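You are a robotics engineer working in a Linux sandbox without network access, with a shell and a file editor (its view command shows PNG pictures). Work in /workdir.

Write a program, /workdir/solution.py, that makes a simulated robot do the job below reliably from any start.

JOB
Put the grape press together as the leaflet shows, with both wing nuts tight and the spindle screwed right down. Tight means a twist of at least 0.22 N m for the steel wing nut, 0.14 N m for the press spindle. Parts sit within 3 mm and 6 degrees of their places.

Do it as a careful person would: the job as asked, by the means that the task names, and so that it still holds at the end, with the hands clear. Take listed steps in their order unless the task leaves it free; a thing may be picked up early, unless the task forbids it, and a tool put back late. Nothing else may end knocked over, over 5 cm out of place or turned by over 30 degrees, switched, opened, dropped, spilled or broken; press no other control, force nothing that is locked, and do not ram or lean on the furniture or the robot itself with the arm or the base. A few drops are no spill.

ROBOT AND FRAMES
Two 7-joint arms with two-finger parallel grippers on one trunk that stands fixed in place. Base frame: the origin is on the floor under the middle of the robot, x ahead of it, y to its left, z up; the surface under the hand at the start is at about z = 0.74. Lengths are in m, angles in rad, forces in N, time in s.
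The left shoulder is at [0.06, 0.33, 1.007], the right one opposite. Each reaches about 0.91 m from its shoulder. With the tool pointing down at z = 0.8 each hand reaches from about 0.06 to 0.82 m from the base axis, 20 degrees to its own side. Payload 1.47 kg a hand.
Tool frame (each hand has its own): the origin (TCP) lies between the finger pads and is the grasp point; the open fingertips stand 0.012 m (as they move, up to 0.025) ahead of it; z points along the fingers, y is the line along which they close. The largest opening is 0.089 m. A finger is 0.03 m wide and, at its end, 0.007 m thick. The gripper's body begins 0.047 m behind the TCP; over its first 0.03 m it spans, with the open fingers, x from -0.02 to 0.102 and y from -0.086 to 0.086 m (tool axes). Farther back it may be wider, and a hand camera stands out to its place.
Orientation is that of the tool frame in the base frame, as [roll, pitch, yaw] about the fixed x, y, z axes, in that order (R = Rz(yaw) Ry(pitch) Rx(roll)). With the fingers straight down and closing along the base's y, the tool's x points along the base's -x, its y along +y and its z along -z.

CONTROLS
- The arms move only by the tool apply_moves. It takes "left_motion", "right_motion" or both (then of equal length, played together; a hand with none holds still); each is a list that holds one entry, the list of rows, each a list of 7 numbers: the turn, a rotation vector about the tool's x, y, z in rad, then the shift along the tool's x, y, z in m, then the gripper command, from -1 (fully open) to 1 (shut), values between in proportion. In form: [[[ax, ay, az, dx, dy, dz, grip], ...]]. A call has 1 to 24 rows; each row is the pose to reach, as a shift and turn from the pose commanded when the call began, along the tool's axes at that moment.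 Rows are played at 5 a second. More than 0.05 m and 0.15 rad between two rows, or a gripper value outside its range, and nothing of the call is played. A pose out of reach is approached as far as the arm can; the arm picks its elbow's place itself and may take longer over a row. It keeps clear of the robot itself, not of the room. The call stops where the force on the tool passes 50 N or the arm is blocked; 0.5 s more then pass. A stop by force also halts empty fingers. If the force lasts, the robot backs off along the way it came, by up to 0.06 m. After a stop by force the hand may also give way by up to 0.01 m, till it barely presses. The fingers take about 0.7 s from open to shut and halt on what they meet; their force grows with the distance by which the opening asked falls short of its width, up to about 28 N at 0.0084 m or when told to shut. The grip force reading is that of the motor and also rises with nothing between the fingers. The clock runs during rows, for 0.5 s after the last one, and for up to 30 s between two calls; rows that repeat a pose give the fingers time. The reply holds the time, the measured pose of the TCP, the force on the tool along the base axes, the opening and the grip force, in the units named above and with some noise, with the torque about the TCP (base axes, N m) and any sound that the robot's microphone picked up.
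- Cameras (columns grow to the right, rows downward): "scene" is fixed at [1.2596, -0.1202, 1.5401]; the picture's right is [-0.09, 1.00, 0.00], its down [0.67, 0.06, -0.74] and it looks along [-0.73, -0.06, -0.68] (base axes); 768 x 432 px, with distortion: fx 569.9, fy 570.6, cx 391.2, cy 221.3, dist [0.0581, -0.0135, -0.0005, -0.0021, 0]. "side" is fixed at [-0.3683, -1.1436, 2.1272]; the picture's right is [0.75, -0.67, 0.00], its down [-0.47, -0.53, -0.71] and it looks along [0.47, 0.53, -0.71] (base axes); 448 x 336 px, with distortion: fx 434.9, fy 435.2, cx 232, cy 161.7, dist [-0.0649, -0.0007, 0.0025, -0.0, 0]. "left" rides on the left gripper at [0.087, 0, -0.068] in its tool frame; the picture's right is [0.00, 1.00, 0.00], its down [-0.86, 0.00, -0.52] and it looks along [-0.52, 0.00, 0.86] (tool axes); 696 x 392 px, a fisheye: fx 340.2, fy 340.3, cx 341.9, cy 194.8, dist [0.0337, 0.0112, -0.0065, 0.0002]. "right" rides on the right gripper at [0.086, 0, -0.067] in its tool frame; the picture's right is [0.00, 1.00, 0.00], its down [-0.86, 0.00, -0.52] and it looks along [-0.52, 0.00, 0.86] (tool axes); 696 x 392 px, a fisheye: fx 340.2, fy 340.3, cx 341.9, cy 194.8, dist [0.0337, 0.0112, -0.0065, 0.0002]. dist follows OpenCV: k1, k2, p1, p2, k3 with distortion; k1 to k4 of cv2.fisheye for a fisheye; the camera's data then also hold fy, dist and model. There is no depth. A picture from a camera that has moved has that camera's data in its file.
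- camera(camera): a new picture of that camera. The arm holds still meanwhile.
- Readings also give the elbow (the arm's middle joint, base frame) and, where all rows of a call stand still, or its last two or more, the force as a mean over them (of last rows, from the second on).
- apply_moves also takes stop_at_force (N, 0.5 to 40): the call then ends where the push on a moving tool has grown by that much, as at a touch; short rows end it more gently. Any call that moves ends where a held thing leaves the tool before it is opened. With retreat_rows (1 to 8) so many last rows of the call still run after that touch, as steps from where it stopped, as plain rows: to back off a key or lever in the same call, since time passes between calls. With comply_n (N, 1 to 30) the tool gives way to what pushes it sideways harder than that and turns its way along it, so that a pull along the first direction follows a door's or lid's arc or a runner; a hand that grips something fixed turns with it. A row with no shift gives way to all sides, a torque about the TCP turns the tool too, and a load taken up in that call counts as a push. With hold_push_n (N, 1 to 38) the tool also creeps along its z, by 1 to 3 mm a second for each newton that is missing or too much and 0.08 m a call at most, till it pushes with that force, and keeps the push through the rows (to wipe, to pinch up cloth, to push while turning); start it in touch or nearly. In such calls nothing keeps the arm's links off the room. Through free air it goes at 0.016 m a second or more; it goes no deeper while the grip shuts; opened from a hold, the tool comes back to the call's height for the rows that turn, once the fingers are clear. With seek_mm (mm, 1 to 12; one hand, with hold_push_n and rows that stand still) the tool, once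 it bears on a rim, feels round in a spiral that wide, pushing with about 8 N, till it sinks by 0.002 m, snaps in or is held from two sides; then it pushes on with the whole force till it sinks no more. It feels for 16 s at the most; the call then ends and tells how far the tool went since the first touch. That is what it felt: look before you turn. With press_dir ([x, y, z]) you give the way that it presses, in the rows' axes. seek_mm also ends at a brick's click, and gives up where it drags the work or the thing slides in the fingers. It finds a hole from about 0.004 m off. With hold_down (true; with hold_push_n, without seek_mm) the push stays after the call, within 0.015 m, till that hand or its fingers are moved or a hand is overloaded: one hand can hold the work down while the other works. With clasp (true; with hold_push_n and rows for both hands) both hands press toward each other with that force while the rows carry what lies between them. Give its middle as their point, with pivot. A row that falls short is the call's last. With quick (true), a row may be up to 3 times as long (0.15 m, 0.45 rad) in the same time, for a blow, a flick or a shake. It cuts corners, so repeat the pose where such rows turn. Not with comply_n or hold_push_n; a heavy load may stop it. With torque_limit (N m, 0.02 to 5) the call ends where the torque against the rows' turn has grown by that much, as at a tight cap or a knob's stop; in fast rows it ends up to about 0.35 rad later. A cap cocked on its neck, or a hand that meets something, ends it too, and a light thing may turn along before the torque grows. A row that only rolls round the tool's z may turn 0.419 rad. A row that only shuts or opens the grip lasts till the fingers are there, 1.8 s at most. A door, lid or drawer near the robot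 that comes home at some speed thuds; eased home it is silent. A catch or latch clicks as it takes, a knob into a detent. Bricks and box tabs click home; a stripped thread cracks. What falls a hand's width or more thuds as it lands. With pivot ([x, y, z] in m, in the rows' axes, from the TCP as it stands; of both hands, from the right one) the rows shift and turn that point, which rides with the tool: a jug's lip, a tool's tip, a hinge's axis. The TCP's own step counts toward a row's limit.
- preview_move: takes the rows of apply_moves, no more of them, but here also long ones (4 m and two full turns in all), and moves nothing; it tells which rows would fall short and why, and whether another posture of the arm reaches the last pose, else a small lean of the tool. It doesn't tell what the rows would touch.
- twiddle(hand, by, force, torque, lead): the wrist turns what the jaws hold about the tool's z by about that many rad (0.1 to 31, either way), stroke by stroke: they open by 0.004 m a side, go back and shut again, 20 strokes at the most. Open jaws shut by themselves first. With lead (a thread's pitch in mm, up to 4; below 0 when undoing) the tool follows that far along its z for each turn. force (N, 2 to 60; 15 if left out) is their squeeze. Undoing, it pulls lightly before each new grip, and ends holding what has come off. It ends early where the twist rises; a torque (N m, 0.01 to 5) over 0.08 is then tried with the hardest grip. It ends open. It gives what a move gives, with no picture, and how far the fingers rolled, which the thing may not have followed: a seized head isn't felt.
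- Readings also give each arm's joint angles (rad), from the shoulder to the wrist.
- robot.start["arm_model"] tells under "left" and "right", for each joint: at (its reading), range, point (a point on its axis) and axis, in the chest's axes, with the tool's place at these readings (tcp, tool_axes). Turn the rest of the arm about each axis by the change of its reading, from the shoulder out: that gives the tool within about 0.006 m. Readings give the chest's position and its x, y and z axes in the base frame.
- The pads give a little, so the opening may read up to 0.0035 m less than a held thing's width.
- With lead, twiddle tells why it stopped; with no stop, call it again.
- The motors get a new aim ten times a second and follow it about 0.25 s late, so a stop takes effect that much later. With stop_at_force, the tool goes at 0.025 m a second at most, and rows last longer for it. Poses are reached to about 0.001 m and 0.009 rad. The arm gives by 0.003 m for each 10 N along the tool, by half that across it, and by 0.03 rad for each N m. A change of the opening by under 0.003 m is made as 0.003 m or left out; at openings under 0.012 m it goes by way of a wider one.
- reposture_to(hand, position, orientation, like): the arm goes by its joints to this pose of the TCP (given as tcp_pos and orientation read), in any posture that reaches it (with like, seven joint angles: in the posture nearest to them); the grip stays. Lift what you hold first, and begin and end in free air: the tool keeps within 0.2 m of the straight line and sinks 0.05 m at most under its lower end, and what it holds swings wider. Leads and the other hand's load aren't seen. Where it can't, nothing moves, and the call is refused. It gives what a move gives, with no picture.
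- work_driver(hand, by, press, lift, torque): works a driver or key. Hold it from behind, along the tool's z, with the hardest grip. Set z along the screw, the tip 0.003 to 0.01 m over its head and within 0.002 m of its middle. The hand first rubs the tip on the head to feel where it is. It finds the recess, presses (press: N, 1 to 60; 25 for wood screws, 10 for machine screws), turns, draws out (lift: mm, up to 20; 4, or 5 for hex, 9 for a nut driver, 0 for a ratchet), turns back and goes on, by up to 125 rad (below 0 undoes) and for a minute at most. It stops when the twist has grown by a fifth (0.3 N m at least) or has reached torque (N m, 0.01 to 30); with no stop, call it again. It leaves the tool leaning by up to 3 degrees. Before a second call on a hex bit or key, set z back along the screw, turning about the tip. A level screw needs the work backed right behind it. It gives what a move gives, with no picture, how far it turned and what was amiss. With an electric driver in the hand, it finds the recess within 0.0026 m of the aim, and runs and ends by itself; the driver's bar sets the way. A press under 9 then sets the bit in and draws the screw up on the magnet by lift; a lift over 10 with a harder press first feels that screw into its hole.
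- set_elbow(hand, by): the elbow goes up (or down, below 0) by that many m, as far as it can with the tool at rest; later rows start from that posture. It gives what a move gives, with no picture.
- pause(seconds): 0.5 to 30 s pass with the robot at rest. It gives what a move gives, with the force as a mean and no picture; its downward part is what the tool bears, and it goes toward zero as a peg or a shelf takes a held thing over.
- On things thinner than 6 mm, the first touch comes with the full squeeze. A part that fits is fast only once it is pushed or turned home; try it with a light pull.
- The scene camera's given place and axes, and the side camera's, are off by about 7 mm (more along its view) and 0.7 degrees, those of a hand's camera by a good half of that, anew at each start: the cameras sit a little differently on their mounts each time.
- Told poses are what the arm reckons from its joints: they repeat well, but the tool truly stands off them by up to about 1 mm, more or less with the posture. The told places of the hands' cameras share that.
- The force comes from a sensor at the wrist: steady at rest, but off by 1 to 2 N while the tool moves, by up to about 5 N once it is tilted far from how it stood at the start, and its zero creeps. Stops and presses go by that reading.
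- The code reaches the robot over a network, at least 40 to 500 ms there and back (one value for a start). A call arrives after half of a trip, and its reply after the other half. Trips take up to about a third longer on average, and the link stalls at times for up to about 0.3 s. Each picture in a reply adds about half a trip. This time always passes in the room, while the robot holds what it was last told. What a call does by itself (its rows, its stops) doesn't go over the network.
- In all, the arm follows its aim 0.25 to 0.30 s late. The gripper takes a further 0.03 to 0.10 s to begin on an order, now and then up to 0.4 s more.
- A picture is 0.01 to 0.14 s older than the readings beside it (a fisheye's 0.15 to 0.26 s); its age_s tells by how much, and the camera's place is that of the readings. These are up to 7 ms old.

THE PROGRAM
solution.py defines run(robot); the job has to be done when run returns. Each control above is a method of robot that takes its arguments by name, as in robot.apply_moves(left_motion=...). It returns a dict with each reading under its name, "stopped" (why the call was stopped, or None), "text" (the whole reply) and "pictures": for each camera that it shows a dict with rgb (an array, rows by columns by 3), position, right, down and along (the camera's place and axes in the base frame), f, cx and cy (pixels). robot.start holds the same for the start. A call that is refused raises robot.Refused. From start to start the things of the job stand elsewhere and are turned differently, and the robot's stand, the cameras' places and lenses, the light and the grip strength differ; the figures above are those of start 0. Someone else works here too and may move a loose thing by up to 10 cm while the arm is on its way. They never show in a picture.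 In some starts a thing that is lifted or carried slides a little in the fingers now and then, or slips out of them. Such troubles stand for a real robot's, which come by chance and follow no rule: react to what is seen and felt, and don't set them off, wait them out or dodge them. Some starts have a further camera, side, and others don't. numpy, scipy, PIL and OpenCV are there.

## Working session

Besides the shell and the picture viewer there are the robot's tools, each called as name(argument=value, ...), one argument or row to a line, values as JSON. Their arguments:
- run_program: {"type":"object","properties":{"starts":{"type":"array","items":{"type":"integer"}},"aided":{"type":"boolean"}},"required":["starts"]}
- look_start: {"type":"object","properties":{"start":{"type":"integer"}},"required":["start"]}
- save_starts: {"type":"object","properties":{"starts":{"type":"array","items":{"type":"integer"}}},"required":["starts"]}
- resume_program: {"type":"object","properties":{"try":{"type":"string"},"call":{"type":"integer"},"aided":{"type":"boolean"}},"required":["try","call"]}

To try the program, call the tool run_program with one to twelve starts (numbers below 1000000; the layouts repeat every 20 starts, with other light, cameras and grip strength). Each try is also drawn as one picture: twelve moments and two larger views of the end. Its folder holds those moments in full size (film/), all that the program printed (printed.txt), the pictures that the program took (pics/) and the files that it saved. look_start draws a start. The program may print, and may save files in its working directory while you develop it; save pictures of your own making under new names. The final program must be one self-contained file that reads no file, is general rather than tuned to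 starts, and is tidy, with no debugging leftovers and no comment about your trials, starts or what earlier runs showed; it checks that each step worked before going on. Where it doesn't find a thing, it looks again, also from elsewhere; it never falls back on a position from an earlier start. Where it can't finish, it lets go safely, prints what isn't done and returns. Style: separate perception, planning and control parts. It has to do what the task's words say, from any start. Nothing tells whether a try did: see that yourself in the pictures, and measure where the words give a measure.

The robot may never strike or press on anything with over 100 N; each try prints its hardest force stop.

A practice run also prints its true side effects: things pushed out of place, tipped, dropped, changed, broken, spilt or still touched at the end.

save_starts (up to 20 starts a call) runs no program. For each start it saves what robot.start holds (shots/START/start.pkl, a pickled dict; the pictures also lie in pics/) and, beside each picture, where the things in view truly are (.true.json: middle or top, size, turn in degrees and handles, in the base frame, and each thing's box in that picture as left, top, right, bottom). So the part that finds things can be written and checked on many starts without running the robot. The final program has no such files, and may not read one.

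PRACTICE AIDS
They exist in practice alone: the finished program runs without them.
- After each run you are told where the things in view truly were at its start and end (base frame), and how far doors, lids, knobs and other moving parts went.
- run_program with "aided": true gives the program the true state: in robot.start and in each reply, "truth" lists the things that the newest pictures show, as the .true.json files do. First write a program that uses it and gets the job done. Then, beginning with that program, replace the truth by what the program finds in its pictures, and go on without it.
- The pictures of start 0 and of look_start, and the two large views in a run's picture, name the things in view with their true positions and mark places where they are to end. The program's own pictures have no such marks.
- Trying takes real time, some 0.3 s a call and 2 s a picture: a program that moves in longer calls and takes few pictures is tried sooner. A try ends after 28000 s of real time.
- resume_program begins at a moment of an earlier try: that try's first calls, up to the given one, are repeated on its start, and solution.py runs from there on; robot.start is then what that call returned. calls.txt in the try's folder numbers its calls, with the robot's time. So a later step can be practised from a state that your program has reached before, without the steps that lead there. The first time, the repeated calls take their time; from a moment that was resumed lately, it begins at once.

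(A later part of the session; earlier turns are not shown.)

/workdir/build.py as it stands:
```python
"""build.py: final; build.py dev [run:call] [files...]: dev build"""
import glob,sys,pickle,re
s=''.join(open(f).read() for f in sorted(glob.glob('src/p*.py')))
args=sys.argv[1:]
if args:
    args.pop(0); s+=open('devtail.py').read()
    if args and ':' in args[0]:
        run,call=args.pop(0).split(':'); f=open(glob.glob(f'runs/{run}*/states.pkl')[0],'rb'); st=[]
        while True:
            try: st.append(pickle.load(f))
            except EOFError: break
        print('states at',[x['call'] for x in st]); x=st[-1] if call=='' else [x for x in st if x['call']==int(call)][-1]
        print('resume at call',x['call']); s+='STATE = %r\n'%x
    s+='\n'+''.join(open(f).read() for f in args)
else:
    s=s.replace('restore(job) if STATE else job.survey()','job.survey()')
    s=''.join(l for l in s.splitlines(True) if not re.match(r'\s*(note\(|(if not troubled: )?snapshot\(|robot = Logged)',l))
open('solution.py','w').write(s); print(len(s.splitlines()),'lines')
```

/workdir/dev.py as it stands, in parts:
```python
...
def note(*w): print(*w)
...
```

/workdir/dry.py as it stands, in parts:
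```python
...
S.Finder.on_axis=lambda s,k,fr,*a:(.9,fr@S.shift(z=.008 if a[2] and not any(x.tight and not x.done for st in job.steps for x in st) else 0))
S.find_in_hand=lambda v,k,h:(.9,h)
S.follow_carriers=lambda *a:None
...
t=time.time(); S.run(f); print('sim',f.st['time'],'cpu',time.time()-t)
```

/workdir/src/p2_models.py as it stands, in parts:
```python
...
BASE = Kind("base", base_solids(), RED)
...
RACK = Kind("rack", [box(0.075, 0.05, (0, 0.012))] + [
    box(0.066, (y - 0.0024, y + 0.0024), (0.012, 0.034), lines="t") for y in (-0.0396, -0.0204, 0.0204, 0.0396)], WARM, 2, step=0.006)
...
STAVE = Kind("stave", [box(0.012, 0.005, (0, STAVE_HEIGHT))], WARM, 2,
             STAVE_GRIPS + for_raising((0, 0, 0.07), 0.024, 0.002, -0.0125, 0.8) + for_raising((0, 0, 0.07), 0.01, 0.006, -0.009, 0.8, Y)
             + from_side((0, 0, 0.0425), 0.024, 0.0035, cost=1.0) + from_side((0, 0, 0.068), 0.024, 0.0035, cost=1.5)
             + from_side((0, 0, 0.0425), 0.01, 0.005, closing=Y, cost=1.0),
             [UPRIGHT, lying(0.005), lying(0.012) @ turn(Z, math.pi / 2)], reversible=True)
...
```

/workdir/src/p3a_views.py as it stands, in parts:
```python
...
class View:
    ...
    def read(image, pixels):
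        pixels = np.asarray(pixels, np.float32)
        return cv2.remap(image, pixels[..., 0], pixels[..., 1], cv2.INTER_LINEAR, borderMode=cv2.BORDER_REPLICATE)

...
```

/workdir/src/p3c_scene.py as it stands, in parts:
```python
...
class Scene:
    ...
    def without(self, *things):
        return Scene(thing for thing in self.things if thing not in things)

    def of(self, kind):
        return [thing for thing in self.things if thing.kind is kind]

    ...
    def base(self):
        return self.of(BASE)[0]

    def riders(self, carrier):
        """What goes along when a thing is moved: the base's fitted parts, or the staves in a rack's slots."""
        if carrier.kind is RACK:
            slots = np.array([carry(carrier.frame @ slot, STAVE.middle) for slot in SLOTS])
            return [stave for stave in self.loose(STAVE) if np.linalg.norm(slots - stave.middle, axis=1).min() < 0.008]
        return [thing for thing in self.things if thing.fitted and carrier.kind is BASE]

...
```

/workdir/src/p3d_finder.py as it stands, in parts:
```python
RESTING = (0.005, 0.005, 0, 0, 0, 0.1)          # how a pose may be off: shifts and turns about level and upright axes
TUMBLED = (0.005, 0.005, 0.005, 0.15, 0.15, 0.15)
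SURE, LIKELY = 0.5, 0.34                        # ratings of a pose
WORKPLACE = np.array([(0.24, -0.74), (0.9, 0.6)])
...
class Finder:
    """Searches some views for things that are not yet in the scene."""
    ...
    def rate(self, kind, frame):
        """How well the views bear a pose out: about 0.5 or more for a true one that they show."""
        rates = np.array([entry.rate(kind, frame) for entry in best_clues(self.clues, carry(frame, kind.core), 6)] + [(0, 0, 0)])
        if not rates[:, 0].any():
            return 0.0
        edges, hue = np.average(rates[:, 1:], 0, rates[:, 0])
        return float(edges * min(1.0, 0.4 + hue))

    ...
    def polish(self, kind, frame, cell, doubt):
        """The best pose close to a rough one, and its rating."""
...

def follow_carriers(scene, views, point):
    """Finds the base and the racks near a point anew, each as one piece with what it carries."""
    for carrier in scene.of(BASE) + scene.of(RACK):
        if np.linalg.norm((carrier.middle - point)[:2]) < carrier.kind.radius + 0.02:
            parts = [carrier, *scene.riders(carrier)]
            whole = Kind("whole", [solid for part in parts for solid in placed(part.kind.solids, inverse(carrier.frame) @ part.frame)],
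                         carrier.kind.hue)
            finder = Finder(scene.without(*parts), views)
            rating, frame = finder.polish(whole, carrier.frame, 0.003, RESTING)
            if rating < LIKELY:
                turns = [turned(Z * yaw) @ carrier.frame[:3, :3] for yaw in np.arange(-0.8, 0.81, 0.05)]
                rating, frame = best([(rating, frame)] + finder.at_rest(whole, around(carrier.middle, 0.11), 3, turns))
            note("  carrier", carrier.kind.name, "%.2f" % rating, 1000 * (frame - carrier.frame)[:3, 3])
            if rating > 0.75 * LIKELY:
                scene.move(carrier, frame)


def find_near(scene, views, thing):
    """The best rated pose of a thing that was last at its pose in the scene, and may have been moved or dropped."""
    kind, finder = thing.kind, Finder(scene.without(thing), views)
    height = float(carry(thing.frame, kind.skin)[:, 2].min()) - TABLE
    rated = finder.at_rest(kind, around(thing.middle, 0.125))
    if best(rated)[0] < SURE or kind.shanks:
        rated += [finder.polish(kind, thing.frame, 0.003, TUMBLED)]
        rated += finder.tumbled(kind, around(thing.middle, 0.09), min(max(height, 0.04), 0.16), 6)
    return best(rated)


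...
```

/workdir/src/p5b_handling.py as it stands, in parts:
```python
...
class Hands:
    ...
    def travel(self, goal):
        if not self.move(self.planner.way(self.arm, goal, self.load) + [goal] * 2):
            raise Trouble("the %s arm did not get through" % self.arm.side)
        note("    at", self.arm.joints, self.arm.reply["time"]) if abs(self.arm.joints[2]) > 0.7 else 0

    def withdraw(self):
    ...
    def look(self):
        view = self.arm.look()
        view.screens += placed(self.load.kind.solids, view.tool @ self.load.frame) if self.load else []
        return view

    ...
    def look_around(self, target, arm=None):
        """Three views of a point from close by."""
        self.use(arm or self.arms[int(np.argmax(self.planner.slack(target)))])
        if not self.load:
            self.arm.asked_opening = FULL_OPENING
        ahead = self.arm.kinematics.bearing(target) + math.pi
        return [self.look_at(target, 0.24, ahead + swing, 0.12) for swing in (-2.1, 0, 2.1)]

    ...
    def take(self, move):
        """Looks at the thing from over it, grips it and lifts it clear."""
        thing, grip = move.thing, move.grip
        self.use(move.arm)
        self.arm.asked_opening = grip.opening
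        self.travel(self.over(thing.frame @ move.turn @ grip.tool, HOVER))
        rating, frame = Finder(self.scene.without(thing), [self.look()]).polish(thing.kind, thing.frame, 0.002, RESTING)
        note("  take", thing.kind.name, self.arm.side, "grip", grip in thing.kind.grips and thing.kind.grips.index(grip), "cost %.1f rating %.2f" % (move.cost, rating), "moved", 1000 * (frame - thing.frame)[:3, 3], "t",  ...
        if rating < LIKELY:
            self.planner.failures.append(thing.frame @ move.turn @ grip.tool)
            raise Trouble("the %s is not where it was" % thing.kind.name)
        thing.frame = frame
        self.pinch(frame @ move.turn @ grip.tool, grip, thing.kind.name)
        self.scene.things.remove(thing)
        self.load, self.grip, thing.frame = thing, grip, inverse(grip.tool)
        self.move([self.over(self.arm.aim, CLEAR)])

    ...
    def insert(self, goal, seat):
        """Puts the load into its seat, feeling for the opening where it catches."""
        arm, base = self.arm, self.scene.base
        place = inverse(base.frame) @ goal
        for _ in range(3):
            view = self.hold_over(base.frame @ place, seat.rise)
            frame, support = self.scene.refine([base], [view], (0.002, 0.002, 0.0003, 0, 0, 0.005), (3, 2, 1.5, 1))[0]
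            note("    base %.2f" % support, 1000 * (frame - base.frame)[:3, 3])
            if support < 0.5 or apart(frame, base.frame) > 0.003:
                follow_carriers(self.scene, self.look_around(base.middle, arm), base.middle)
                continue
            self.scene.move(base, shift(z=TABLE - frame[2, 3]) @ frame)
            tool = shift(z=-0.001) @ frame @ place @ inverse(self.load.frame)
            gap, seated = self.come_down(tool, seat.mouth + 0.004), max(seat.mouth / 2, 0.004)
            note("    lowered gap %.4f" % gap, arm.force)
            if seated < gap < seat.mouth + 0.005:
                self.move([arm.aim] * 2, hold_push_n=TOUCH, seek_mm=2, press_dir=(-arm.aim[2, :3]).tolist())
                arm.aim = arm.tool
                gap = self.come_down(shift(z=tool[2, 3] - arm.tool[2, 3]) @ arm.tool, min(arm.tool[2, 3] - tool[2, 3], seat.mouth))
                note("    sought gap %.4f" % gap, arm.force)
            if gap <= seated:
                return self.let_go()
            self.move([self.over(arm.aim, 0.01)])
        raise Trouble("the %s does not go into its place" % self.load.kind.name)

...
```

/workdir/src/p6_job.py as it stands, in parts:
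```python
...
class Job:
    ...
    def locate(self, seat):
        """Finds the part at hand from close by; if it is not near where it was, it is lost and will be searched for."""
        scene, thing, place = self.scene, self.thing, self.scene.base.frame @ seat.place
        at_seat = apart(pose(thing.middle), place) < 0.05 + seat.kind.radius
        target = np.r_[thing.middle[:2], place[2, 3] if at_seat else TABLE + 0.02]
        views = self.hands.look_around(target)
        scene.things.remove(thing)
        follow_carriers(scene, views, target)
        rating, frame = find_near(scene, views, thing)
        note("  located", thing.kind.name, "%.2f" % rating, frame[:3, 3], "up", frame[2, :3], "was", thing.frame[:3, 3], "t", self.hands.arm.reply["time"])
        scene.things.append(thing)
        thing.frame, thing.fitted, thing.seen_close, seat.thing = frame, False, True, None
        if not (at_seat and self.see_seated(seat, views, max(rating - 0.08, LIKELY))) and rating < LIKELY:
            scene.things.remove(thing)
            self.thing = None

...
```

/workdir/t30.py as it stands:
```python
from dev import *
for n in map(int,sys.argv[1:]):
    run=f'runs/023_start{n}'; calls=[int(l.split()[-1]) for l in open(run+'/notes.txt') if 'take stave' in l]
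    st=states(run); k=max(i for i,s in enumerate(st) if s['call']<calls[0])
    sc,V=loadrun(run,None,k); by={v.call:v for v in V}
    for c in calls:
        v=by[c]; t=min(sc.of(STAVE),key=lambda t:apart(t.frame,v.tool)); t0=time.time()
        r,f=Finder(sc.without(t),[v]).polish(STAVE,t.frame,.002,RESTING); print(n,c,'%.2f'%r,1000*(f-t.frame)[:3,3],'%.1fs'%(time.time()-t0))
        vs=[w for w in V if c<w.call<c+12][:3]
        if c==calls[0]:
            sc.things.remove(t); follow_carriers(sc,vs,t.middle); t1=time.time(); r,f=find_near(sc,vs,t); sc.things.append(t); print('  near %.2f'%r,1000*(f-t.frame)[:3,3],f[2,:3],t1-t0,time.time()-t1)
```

View /workdir/v/a.png

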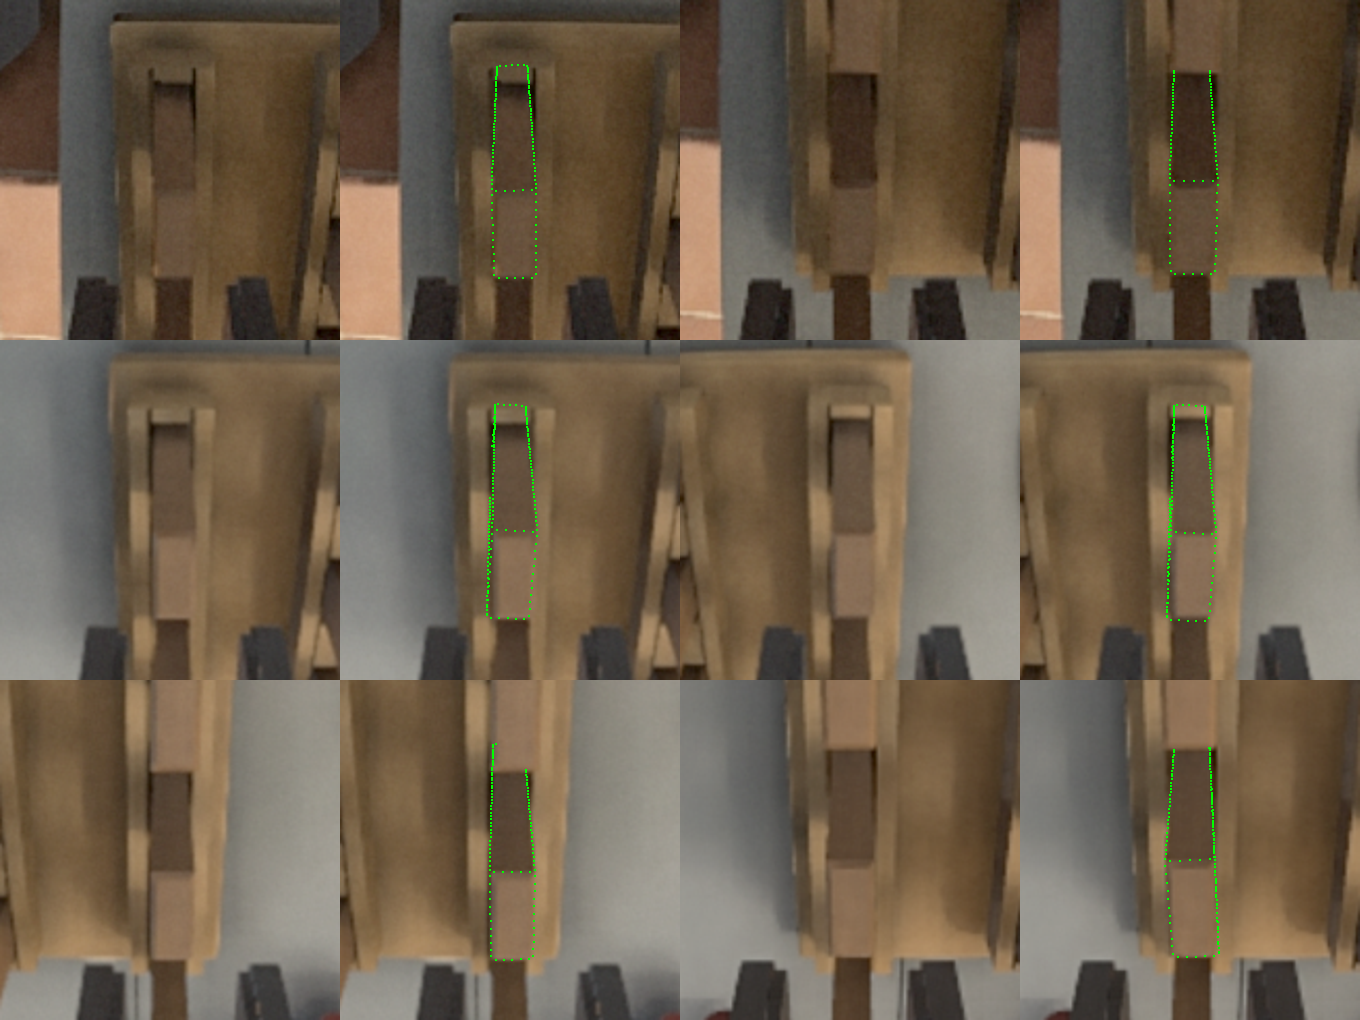

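```bash
cd /workdir && python3 - <<'E'
s=open('src/p3d_finder.py').read()
s=s.replace("SURE, LIKELY = 0.5, 0.34                        # ratings of a pose","SURE, LIKELY, FAINT = 0.5, 0.34, 0.25           # ratings of a pose")
s=s.replace("if rating > 0.75 * LIKELY:","if rating > FAINT:")
s=s.replace('''def find_near(''','''def find_closely(scene, view, thing):
    """The rated pose of a thing that should be about where it was. A stave in a rack is placed by the whole rack."""
    if any(thing in scene.riders(rack) for rack in scene.of(RACK)):
        follow_carriers(scene, [view], thing.middle, scene.of(RACK))
        return Finder(scene.without(thing), [view]).rate(thing.kind, thing.frame), thing.frame
    return Finder(scene.without(thing), [view]).polish(thing.kind, thing.frame, 0.002, RESTING)


def find_near(''')
s=s.replace('''def follow_carriers(scene, views, point):
    """Finds the base and the racks near a point anew, each as one piece with what it carries."""
    for carrier in scene.of(BASE) + scene.of(RACK):''','''def follow_carriers(scene, views, point, carriers):
    """Finds those of the carriers that are near a point anew, each as one piece with what it carries."""
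    for carrier in carriers:''')
open('src/p3d_finder.py','w').write(s)
s=open('src/p5b_handling.py').read()
s=s.replace("Finder(self.scene.without(thing), [self.look()]).polish(thing.kind, thing.frame, 0.002, RESTING)","find_closely(self.scene, self.look(), thing)")
s=s.replace("        if rating < LIKELY:\n            self.planner.failures","        if rating < FAINT:\n            self.planner.failures")
s=s.replace("self.look_around(base.middle, arm), base.middle)","self.look_around(base.middle, arm), base.middle, [base])")
s=s.replace('''        note("    at", self.arm.joints, self.arm.reply["time"]) if abs(self.arm.joints[2]) > 0.7 else 0\n''','')
s=s.replace('''"call", self.arm.robot.n)''','''"j3 %.1f" % self.arm.joints[2], "call", self.arm.robot.n)''')
open('src/p5b_handling.py','w').write(s)
s=open('src/p6_job.py').read()
s=s.replace("follow_carriers(scene, views, target)","follow_carriers(scene, views, target, scene.of(BASE) + scene.of(RACK))")
open('src/p6_job.py','w').write(s)
s=open('dry.py').read()
s=s.replace("S.find_in_hand=","S.find_closely=lambda s,v,t:(.9,t.frame)\nS.find_in_hand=")
open('dry.py','w').write(s)
s=open('t30.py').read()
s=s.replace("r,f=Finder(sc.without(t),[v]).polish(STAVE,t.frame,.002,RESTING)","r,f=find_closely(sc,v,t)").replace("if c==calls[0]:","if 0:")
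open('t30.py','w').write(s)
E
python3 build.py dev; python3 t30.py 0 2 | paste - - | cut -c1-150
```

```text
2064 lines
  carrier rack 0.53 [ 0.1178 -1.2348 -0.    ]	0 80 0.37 [0. 0. 0.] 0.5s
  carrier rack 0.55 [ 0.1599  0.6234 -0.    ]	0 94 0.35 [0. 0. 0.] 0.4s
  carrier rack 0.55 [ 0.1079 -0.2674 -0.    ]	0 108 0.45 [0. 0. 0.] 0.5s
  carrier rack 0.66 [-0.373 -0.018 -0.   ]	0 122 0.60 [0. 0. 0.] 0.4s
  carrier rack 0.57 [ 0.0912  0.001  -0.    ]	0 136 0.47 [0. 0. 0.] 0.5s
  carrier rack 0.66 [ 0.0133 -0.0013 -0.    ]	0 150 0.65 [0. 0. 0.] 0.5s
  carrier rack 0.58 [-0.1768 -1.006  -0.    ]	0 164 0.38 [0. 0. 0.] 0.5s
  carrier rack 0.56 [-1.352  -0.3841 -0.    ]	2 72 0.46 [0. 0. 0.] 0.4s
  carrier rack 0.57 [ 0.1888  0.1842 -0.    ]	2 86 0.43 [0. 0. 0.] 0.5s
  carrier rack 0.54 [-0.2022 -0.3529  0.    ]	2 100 0.50 [0. 0. 0.] 0.4s
  carrier rack 0.59 [0.1704 0.3693 0.    ]	2 114 0.51 [0. 0. 0.] 0.5s
  carrier rack 0.64 [ 0.1862 -0.0698  0.    ]	2 128 0.67 [0. 0. 0.] 0.4s
  carrier rack 0.65 [0.1372 0.0439 0.    ]	2 138 0.59 [0. 0. 0.] 0.5s
  carrier rack 0.61 [ 0.0732  0.1777 -0.    ]	2 149 0.55 [0. 0. 0.] 0.5s
```

run_program(
  starts=[0,1,2,3],
)

```text
start 0: the program ran to its end; ended at 1362 s after 585 calls; force stops 0; side effects: none; picture: runs/024_start0/film.png
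truly, at the start (base frame, m): oak stave middle [0.385, 0.109, 0.796], turned -86.0 degrees; oak stave middle [0.389, 0.061, 0.796], turned -86.0 degrees; oak stave middle [0.392, 0.013, 0.796], turned -86.0 degrees; oak stave middle [0.445, 0.113, 0.796], turned -86.0 degrees; oak stave middle [0.449, 0.065, 0.796], turned -86.0 degrees; oak stave middle [0.452, 0.017, 0.796], turned -86.0 degrees; oak stave middle [0.495, -0.383, 0.796], turned -103.0 degrees; oak stave middle [0.484, -0.429, 0.796], turned -103.0 degrees; oak stave middle [0.473, -0.476, 0.796], turned -103.0 degrees; oak stave middle [0.554, -0.397, 0.796], turned -103.0 degrees; oak stave middle [0.542, -0.443, 0.796], turned -103.0 degrees; oak stave middle [0.531, -0.49, 0.796], turned -103.0 degrees; pressing plate middle [0.593, 0.241, 0.773], turned 109.0 degrees; basket hoop middle [0.618, 0.059, 0.748], turned -89.0 degrees; press yoke middle [0.391, -0.185, 0.751], turned -91.0 degrees; brass collar middle [0.767, -0.475, 0.755], turned -53.0 degrees
truly, at the end (base frame, m): oak stave middle [0.629, -0.185, 0.812], turned 103.0 degrees; oak stave middle [0.628, -0.215, 0.812], turned -107.0 degrees; oak stave middle [0.612, -0.241, 0.812], turned -137.0 degrees; oak stave middle [0.615, -0.159, 0.812], turned 133.0 degrees; oak stave middle [0.59, -0.143, 0.812], turned 163.0 degrees; oak stave middle [0.585, -0.255, 0.812], turned -167.0 degrees; oak stave middle [0.555, -0.254, 0.812], turned 163.0 degrees; oak stave middle [0.53, -0.237, 0.812], turned 133.0 degrees; oak stave middle [0.533, -0.156, 0.812], turned 43.0 degrees; oak stave middle [0.516, -0.211, 0.812], turned 103.0 degrees; oak stave middle [0.517, -0.181, 0.812], turned -108.0 degrees; oak stave middle [0.56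, -0.142, 0.812], turned 13.0 degrees; pressing plate middle [0.572, -0.198, 0.803], turned 106.0 degrees; basket hoop middle [0.574, -0.198, 0.849], turned -96.0 degrees; press yoke middle [0.573, -0.198, 0.891], turned -92.0 degrees; brass collar middle [0.569, -0.304, 0.865], turned -32.0 degrees
Trouble: the fingers did not get hold of the hoop
Trouble: the fingers did not get hold of the wing nut
Trouble: the right arm did not get through
Trouble: the right arm did not get through
Trouble: the right arm did not get through
Trouble: the right arm did not get through
Trouble: the right arm did not get through
Trouble: the right arm did not get through
Trouble: the right arm did not get through
Trouble: the right arm did not get through
Trouble: the right arm did not get through
Trouble: the right arm did not get through
Trouble: the right arm did not get through
Trouble: the right arm did not get through
Trouble: the right arm did not get through
Trouble: the right arm did not get through
Giving up: the spindle could not be fitted
Not done: 1 x spindle

start 1: the program ran to its end; ended at 882 s after 336 calls; force stops 0; side effects: none; picture: runs/024_start1/film.png
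truly, at the start (base frame, m): oak stave middle [0.551, 0.211, 0.796], turned -89.0 degrees; oak stave middle [0.552, 0.163, 0.796], turned -89.0 degrees; oak stave middle [0.553, 0.115, 0.796], turned -89.0 degrees; oak stave middle [0.611, 0.212, 0.796], turned -89.0 degrees; oak stave middle [0.612, 0.164, 0.796], turned -89.0 degrees; oak stave middle [0.613, 0.116, 0.796], turned -89.0 degrees; oak stave middle [0.542, -0.339, 0.796], turned -88.0 degrees; oak stave middle [0.544, -0.387, 0.796], turned -88.0 degrees; oak stave middle [0.545, -0.435, 0.796], turned -88.0 degrees; oak stave middle [0.602, -0.337, 0.796], turned -88.0 degrees; oak stave middle [0.603, -0.384, 0.796], turned -88.0 degrees; oak stave middle [0.605, -0.432, 0.796], turned -88.0 degrees; pressing plate middle [0.706, 0.339, 0.773], turned 159.0 degrees; basket hoop middle [0.728, 0.133, 0.748], turned 96.0 degrees; press yoke middle [0.474, -0.021, 0.751], turned 85.0 degrees; brass collar middle [0.817, -0.309, 0.755], turned 26.0 degrees
truly, at the end (base frame, m): oak stave middle [0.66, -0.156, 0.812], turned 165.0 degrees; oak stave middle [0.716, -0.059, 0.812], turned 136.0 degrees; oak stave middle [0.731, -0.115, 0.812], turned -105.0 degrees; oak stave middle [0.619, -0.115, 0.812], turned -75.0 degrees; oak stave middle [0.634, -0.141, 0.812], turned -45.0 degrees; oak stave middle [0.66, -0.044, 0.812], turned -165.0 degrees; oak stave middle [0.619, -0.085, 0.812], turned 75.0 degrees; oak stave middle [0.69, -0.156, 0.812], turned 14.0 degrees; oak stave middle [0.69, -0.044, 0.812], turned -16.0 degrees; oak stave middle [0.731, -0.085, 0.812], turned -75.0 degrees; oak stave middle [0.634, -0.059, 0.812], turned 45.0 degrees; oak stave middle [0.716, -0.141, 0.812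], turned 45.0 degrees; pressing plate middle [0.675, -0.1, 0.803], turned 132.0 degrees; basket hoop middle [0.676, -0.1, 0.849], turned 19.0 degrees; press yoke middle [0.676, -0.1, 0.891], turned 90.0 degrees; brass collar middle [0.675, -0.207, 0.865], turned 41.0 degrees
Trouble: the wrist does not turn on
Trouble: the left arm did not get through
Trouble: the left arm did not get through
Trouble: the left arm did not get through
Trouble: the left arm did not get through
Trouble: the left arm did not get through
Trouble: the left arm did not get through
Trouble: the left arm did not get through
Trouble: the left arm did not get through
Trouble: the left arm did not get through
Trouble: the left arm did not get through
Giving up: the wing nut could not be fitted
Trouble: the left arm did not get through
Not done: 2 x wing nut, 1 x spindle

start 2: the program ran to its end; ended at 1034 s after 433 calls; force stops 0; side effects: none; picture: runs/024_start2/film.png
truly, at the start (base frame, m): oak stave middle [0.488, 0.067, 0.796], turned -90.0 degrees; oak stave middle [0.488, 0.019, 0.796], turned -90.0 degrees; oak stave middle [0.488, -0.029, 0.796], turned -90.0 degrees; oak stave middle [0.548, 0.066, 0.796], turned -90.0 degrees; oak stave middle [0.548, 0.018, 0.796], turned -90.0 degrees; oak stave middle [0.548, -0.03, 0.796], turned -90.0 degrees; oak stave middle [0.465, -0.423, 0.796], turned -87.0 degrees; oak stave middle [0.468, -0.471, 0.796], turned -87.0 degrees; oak stave middle [0.471, -0.519, 0.796], turned -87.0 degrees; oak stave middle [0.525, -0.42, 0.796], turned -87.0 degrees; oak stave middle [0.528, -0.468, 0.796], turned -87.0 degrees; oak stave middle [0.53, -0.515, 0.796], turned -87.0 degrees; pressing plate middle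 [0.532, 0.209, 0.773], turned 55.0 degrees; basket hoop middle [0.692, 0.051, 0.748], turned -87.0 degrees; press yoke middle [0.456, -0.235, 0.751], turned -87.0 degrees; brass collar middle [0.6, -0.352, 0.755], turned -141.0 degrees
truly, at the end (base frame, m): oak stave middle [0.681, -0.185, 0.812], turned 105.0 degrees; oak stave middle [0.681, -0.215, 0.812], turned -105.0 degrees; oak stave middle [0.64, -0.144, 0.812], turned 165.0 degrees; oak stave middle [0.665, -0.159, 0.812], turned 135.0 degrees; oak stave middle [0.666, -0.241, 0.812], turned -135.0 degrees; oak stave middle [0.64, -0.256, 0.812], turned -165.0 degrees; oak stave middle [0.569, -0.185, 0.812], turned 75.0 degrees; oak stave middle [0.584, -0.159, 0.812], turned 44.0 degrees; oak stave middle [0.61, -0.144, 0.812], turned 15.0 degrees; oak stave middle [0.569, -0.215, 0.812], turned -75.0 degrees; oak stave middle [0.584, -0.241, 0.812], turned -46.0 degrees; oak stave middle [0.61, -0.256, 0.812], turned -15.0 degrees; pressing plate middle [0.624, -0.2, 0.803], turned 13.0 degrees; basket hoop middle [0.625, -0.2, 0.849], turned -17.0 degrees; press yoke middle [0.625, -0.2, 0.891], turned -90.0 degrees; brass collar middle [0.626, -0.306, 0.865], turned -14.0 degrees
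Trouble: the wing nut slipped out of the fingers
Trouble: no grip reaches the wing nut
Trouble: no grip reaches the wing nut
Trouble: no grip reaches the wing nut
Trouble: no grip reaches the wing nut
Trouble: no grip reaches the wing nut
Trouble: no grip reaches the wing nut
Trouble: no grip reaches the wing nut
Giving up: the wing nut could not be fitted
Not done: 1 x wing nut, 1 x spindle

start 3: the program crashed; ended at 1181 s after 554 calls; force stops 0; side effects: gp yoke is still touched; gp screw is still touched; picture: runs/024_start3/film.png
truly, at the start (base frame, m): oak stave middle [0.417, 0.081, 0.796], turned -90.0 degrees; oak stave middle [0.417, 0.033, 0.796], turned -90.0 degrees; oak stave middle [0.417, -0.015, 0.796], turned -90.0 degrees; oak stave middle [0.477, 0.081, 0.796], turned -90.0 degrees; oak stave middle [0.477, 0.033, 0.796], turned -90.0 degrees; oak stave middle [0.477, -0.015, 0.796], turned -90.0 degrees; oak stave middle [0.393, -0.439, 0.796], turned -89.0 degrees; oak stave middle [0.394, -0.487, 0.796], turned -89.0 degrees; oak stave middle [0.395, -0.535, 0.796], turned -89.0 degrees; oak stave middle [0.453, -0.437, 0.796], turned -89.0 degrees; oak stave middle [0.454, -0.485, 0.796], turned -89.0 degrees; oak stave middle [0.455, -0.533, 0.796], turned -89.0 degrees; pressing plate middle [0.501, 0.22, 0.773], turned 14.0 degrees; basket hoop middle [0.661, 0.138, 0.748], turned -98.0 degrees; press yoke middle [0.367, -0.197, 0.751], turned 91.0 degrees; brass collar middle [0.333, -0.502, 0.755], turned 121.0 degrees
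truly, at the end (base frame, m): oak stave middle [0.581, -0.186, 0.812], turned 106.0 degrees; oak stave middle [0.566, -0.16, 0.812], turned 134.0 degrees; oak stave middle [0.54, -0.144, 0.812], turned 164.0 degrees; oak stave middle [0.581, -0.215, 0.812], turned -106.0 degrees; oak stave middle [0.565, -0.242, 0.812], turned -135.0 degrees; oak stave middle [0.54, -0.256, 0.812], turned -165.0 degrees; oak stave middle [0.484, -0.241, 0.812], turned -46.0 degrees; oak stave middle [0.509, -0.256, 0.812], turned -15.0 degrees; oak stave middle [0.51, -0.144, 0.812], turned 15.0 degrees; oak stave middle [0.469, -0.215, 0.812], turned 104.0 degrees; oak stave middle [0.469, -0.185, 0.812], turned 75.0 degrees; oak stave middle [0.484, -0.159, 0.812], turned 45.0 degrees; pressing plate middle [0.525, -0.2, 0.803], turned -57.0 degrees; basket hoop middle [0.525, -0.201, 0.849], turned -168.0 degrees; press yoke middle [0.525, -0.2, 0.891], turned 89.0 degrees; brass collar middle [0.523, -0.306, 0.865], turned 166.0 degrees
Traceback (most recent call last):
  File "solution.py", line 2002, in run
    job.assemble()
    ~~~~~~~~~~~~^^
  File "solution.py", line 1870, in assemble
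    self.fill(self.planner.hardest([seat for seat in step if not seat.done]))
    ~~~~~~~~~^^^^^^^^^^^^^^^^^^^^^^^^^^^^^^^^^^^^^^^^^^^^^^^^^^^^^^^^^^^^^^^^
  File "solution.py", line 1882, in fill
    self.advance(seat)
    ~~~~~~~~~~~~^^^^^^
  File "solution.py", line 1914, in advance
    hands.insert(move.goal, seat)
    ~~~~~~~~~~~~^^^^^^^^^^^^^^^^^
  File "solution.py", line 1773, in insert
    gap = self.come_down(shift(z=tool[2, 3] - arm.tool[2, 3]) @ arm.tool, min(arm.tool[2, 3] - tool[2, 3], seat.mouth))
  File "solution.py", line 1685, in come_down
    rises = np.r_[np.arange(top, slow + 0.002, -0.01), np.linspace(slow, 0, 1 + math.ceil(slow / 0.0025)), 0]
                                                       ~~~~~~~~~~~^^^^^^^^^^^^^^^^^^^^^^^^^^^^^^^^^^^^^^^
ValueError: Number of samples, -1, must be non-negative.
```

```bash
cd /workdir; cat > stats.py <<'E'
"""compact per-part summary of notes"""
import sys,re,glob
for d in sys.argv[1:]:
    print('==',d); line=''
    for l in open(d+'/notes.txt'):
        w=l.replace('[',' ').replace(']',' ').split()
        if not w or w[0] in('stock','carrier') or w[0].isdigit(): continue
        f=lambda xs:','.join('%.1f'%float(x) for x in xs)
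        if w[0]=='take':
            if line: print(line)
            i=w.index('grip'); m=w.index('moved'); line='%s %s g%s r%s mv%s c%s'%(w[1][:5],w[i-1][0],w[i+1],w[i+5],f(w[m+1:m+3]),w[-1])
            if w[1] in('wing','spindle'): break
        elif w[0]=='pinch': line+=' w%.1f'%(1000*float(w[4]))
        elif w[:2]==['in','hand']: line+=' ih%s(%s,%s,%.2f)'%(w[2],f(w[3:4]),f(w[5:6]),float(w[7]))
        elif w[0]=='base' and line: line+=' b%s(%s)'%(w[1],f(w[2:5]))
        elif w[0] in('lowered','sought'): line+=' %s%.1f'%(w[0][0],1000*float(w[2]))
        elif w[0]=='seated?': line+=' S%s(%s)'%(w[1],f(w[2:5]))
        elif w[0] in('TROUBLE','located'): line+=' '+l.strip()[:60]
E
python3 stats.py runs/024_start0 runs/024_start1
```

```text
== runs/024_start0
plate l g1 r0.75 mv0.1,-0.3 c57 w24.0 ih0.89(0.9,-2.2,-0.02) b0.86(-0.1,0.0,0.1) l2.7 S0.78(-0.7,0.3,0.9)
stave r g0 r0.49 mv0.0,0.0 c71 w10.0 ih0.97(1.3,-0.6,0.02) b0.90(0.1,0.1,0.2) l2.3 S0.53(-0.3,0.0,0.6)
stave r g0 r0.42 mv0.0,0.0 c84 w10.0 ih1.00(-1.4,0.4,-0.02) b0.87(0.0,-0.1,-0.4) l0.9 S0.50(0.1,-1.4,-1.0)
stave r g0 r0.41 mv0.0,0.0 c95 w10.0 ih1.00(-0.0,0.2,-0.00) b0.88(0.1,-0.1,0.1) l0.7 S0.76(-0.1,0.6,-0.3)
stave r g0 r0.56 mv0.0,0.0 c108 w10.0 ih0.97(-0.9,-0.4,-0.01) b0.89(0.1,-0.1,-0.1) l0.9 S0.66(0.1,0.3,-0.2)
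stave r g2 r0.43 mv0.0,0.0 c119 w10.0 ih1.00(-1.0,0.3,-0.01) b0.88(0.0,0.0,0.2) l0.6 S0.57(-0.1,-0.4,-0.8)
stave r g2 r0.66 mv0.0,0.0 c130 w10.0 ih0.97(0.1,-0.6,0.01) b0.89(0.1,-0.2,0.1) l2.3 S0.75(-0.0,0.5,-1.0)
stave r g1 r0.35 mv0.0,0.0 c141 w10.0 ih0.96(-1.0,-0.6,-0.01) b0.87(-0.1,0.2,0.0) l0.8 S0.38(0.0,0.2,2.7)
stave r g1 r0.45 mv0.0,0.0 c152 w10.0 ih0.99(-0.1,0.3,-0.00) b0.88(-0.1,-0.0,-0.2) l1.2 S0.52(-0.0,-0.3,-2.0)
stave r g0 r0.44 mv0.0,0.0 c163 w10.0 ih0.94(0.6,0.4,0.01) b0.86(0.1,-0.1,0.1) l3.3 S0.58(0.0,0.4,-0.3)
stave r g0 r0.46 mv0.0,0.0 c175 w10.0 ih0.99(-0.4,0.5,-0.01) b0.85(-0.3,-0.2,-0.3) l1.0 S0.64(0.2,0.4,-0.4)
stave r g0 r0.43 mv0.0,0.0 c186 w10.0 ih0.97(-1.0,0.3,-0.01) b0.87(0.2,0.2,-0.0) l0.5 S0.47(-0.2,-0.2,0.3)
stave r g0 r0.54 mv0.0,0.0 c198 w10.0 ih1.00(-0.3,0.5,-0.01) b0.85(0.1,0.1,-0.1) l0.6 S0.43(-0.1,0.0,-0.5)
hoop r g0 r0.63 mv-0.6,-0.2 c210 w24.8 TROUBLE the fingers did not get hold of the hoop call 211 located hoop 0.75 [0.581 0.008 0.74 ] up [-0. -0.  1.] was [
hoop r g0 r0.66 mv-0.4,-0.6 c227 w15.9 ih0.97(0.0,-0.5,-0.00) b0.54(-0.2,0.8,0.9) l0.0 S0.72(0.4,0.0,-0.1)
colla r g0 r0.73 mv-0.1,0.1 c238 w21.3 ih0.99(-0.4,-0.4,-0.01) b0.83(-1.7,1.0,-0.0) l1.2 S0.67(-0.2,-1.0,-0.5)
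colla r g1 r0.71 mv-0.5,0.1 c250 w21.3 ih0.90(-0.3,-0.1,-0.01) b0.81(-0.1,-0.2,-0.1) l1.0 S0.72(-0.9,0.3,-1.9)
yoke r g0 r0.71 mv0.3,0.1 c262 w34.3 ih0.89(0.1,0.6,0.02) b0.79(-0.1,0.1,0.1) l5.0 S0.64(0.1,-0.2,-0.1) located wing nut 0.53 [ 0.628 -0.445  0.749] up [0. 1. 0.] w
== runs/024_start1
plate l g1 r0.69 mv-0.1,-0.2 c58 w24.0 ih0.88(0.6,-0.9,-0.03) b0.86(0.2,-0.6,-1.2) l3.5 S0.75(-0.3,0.7,0.6)
stave r g7 r0.65 mv0.0,0.0 c72 w24.0 ih0.99(-1.3,0.1,-0.01) b0.83(-0.5,0.7,-0.5) l2.0 S0.50(0.1,-0.4,0.4)
stave r g1 r0.64 mv0.0,0.0 c83 w10.0 ih0.94(-0.0,0.3,0.00) b0.85(0.0,-0.2,0.2) l1.1 S0.49(-0.2,-0.3,-0.3)
stave r g1 r0.63 mv0.0,0.0 c95 w10.0 ih0.97(0.2,0.8,0.00) b0.86(0.1,0.4,-0.9) l15.8 s0.8 S0.62(0.1,1.0,2.2)
stave r g0 r0.62 mv0.0,0.0 c109 w10.0 ih0.97(0.1,0.4,-0.00) b0.84(-0.1,-0.3,0.2) l17.2 s0.2 S0.62(-0.3,-0.4,0.6)
stave r g0 r0.58 mv0.0,0.0 c122 w10.0 ih0.97(0.5,-0.8,0.01) b0.82(-0.0,0.1,-0.7) l2.5 S0.76(0.0,0.7,1.4)
stave r g0 r0.61 mv0.0,0.0 c134 w10.0 ih0.98(-0.6,0.3,-0.01) b0.84(-0.0,-0.2,-0.5) l17.5 s0.6 S0.69(0.2,-0.2,-0.1)
stave r g1 r0.63 mv0.0,0.0 c147 w10.0 ih0.91(-1.0,-0.3,-0.01) b0.82(-0.1,-0.2,-0.5) l2.8 S0.53(-0.0,0.2,-0.1)
stave r g0 r0.65 mv0.0,0.0 c158 w10.0 ih0.95(0.6,-1.0,0.01) b0.85(-0.2,-0.1,-0.3) l15.3 s2.2 S0.66(-0.3,-0.1,0.9)
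stave r g1 r0.59 mv0.0,0.0 c171 w10.0 ih0.95(0.3,0.7,0.00) b0.84(0.6,0.1,-0.5) l0.9 S0.64(0.1,0.4,-1.4)
stave r g0 r0.67 mv0.0,0.0 c182 w10.0 ih0.96(-1.3,0.2,-0.01) b0.83(0.0,0.3,-0.3) l0.4 S0.54(-0.1,-0.6,1.2)
stave l g1 r0.63 mv0.0,0.0 c196 w10.0 ih0.92(0.8,-1.1,0.01) b0.78(0.1,-0.6,-1.2) l3.4 S0.58(0.4,-0.1,-2.3)
stave l g1 r0.56 mv0.0,0.0 c207 w10.0 ih0.88(10.0,3.4,0.14) b0.83(0.6,0.1,-1.3) l34.3 ih0.74(-1.4,2.7,-0.00) b0.82(-0.0,-0.1,-1.3) l0.3 S0.49(0.6,-0.5,-0.9)
hoop l g0 r0.67 mv-0.0,0.1 c222 w16.0 ih0.98(-1.3,0.0,0.00) b0.86(0.8,-0.5,-1.1) l-0.7 S0.71(1.0,-0.0,-1.5)
colla r g1 r0.73 mv-1.0,-0.6 c235 w21.6 ih0.85(-0.2,0.3,0.00) b0.83(-1.8,1.0,0.0) l1.2 S0.77(-0.8,0.2,0.3)
colla r g1 r0.73 mv-1.8,-0.5 c247 w22.0 ih0.82(-0.5,-0.3,-0.00) b0.85(0.4,-0.0,-0.8) l61.7 s1.6 S0.79(-1.9,-0.6,0.1)
yoke r g0 r0.77 mv-1.3,-0.5 c260 w34.4 ih0.73(-1.5,3.3,0.04) b0.79(-0.2,0.0,-0.4) l28.7 s-0.9 S0.66(-0.0,-0.2,0.5) located wing nut 0.49 [ 0.666 -0.267  0.74 ] up [-0.011  0.0
```

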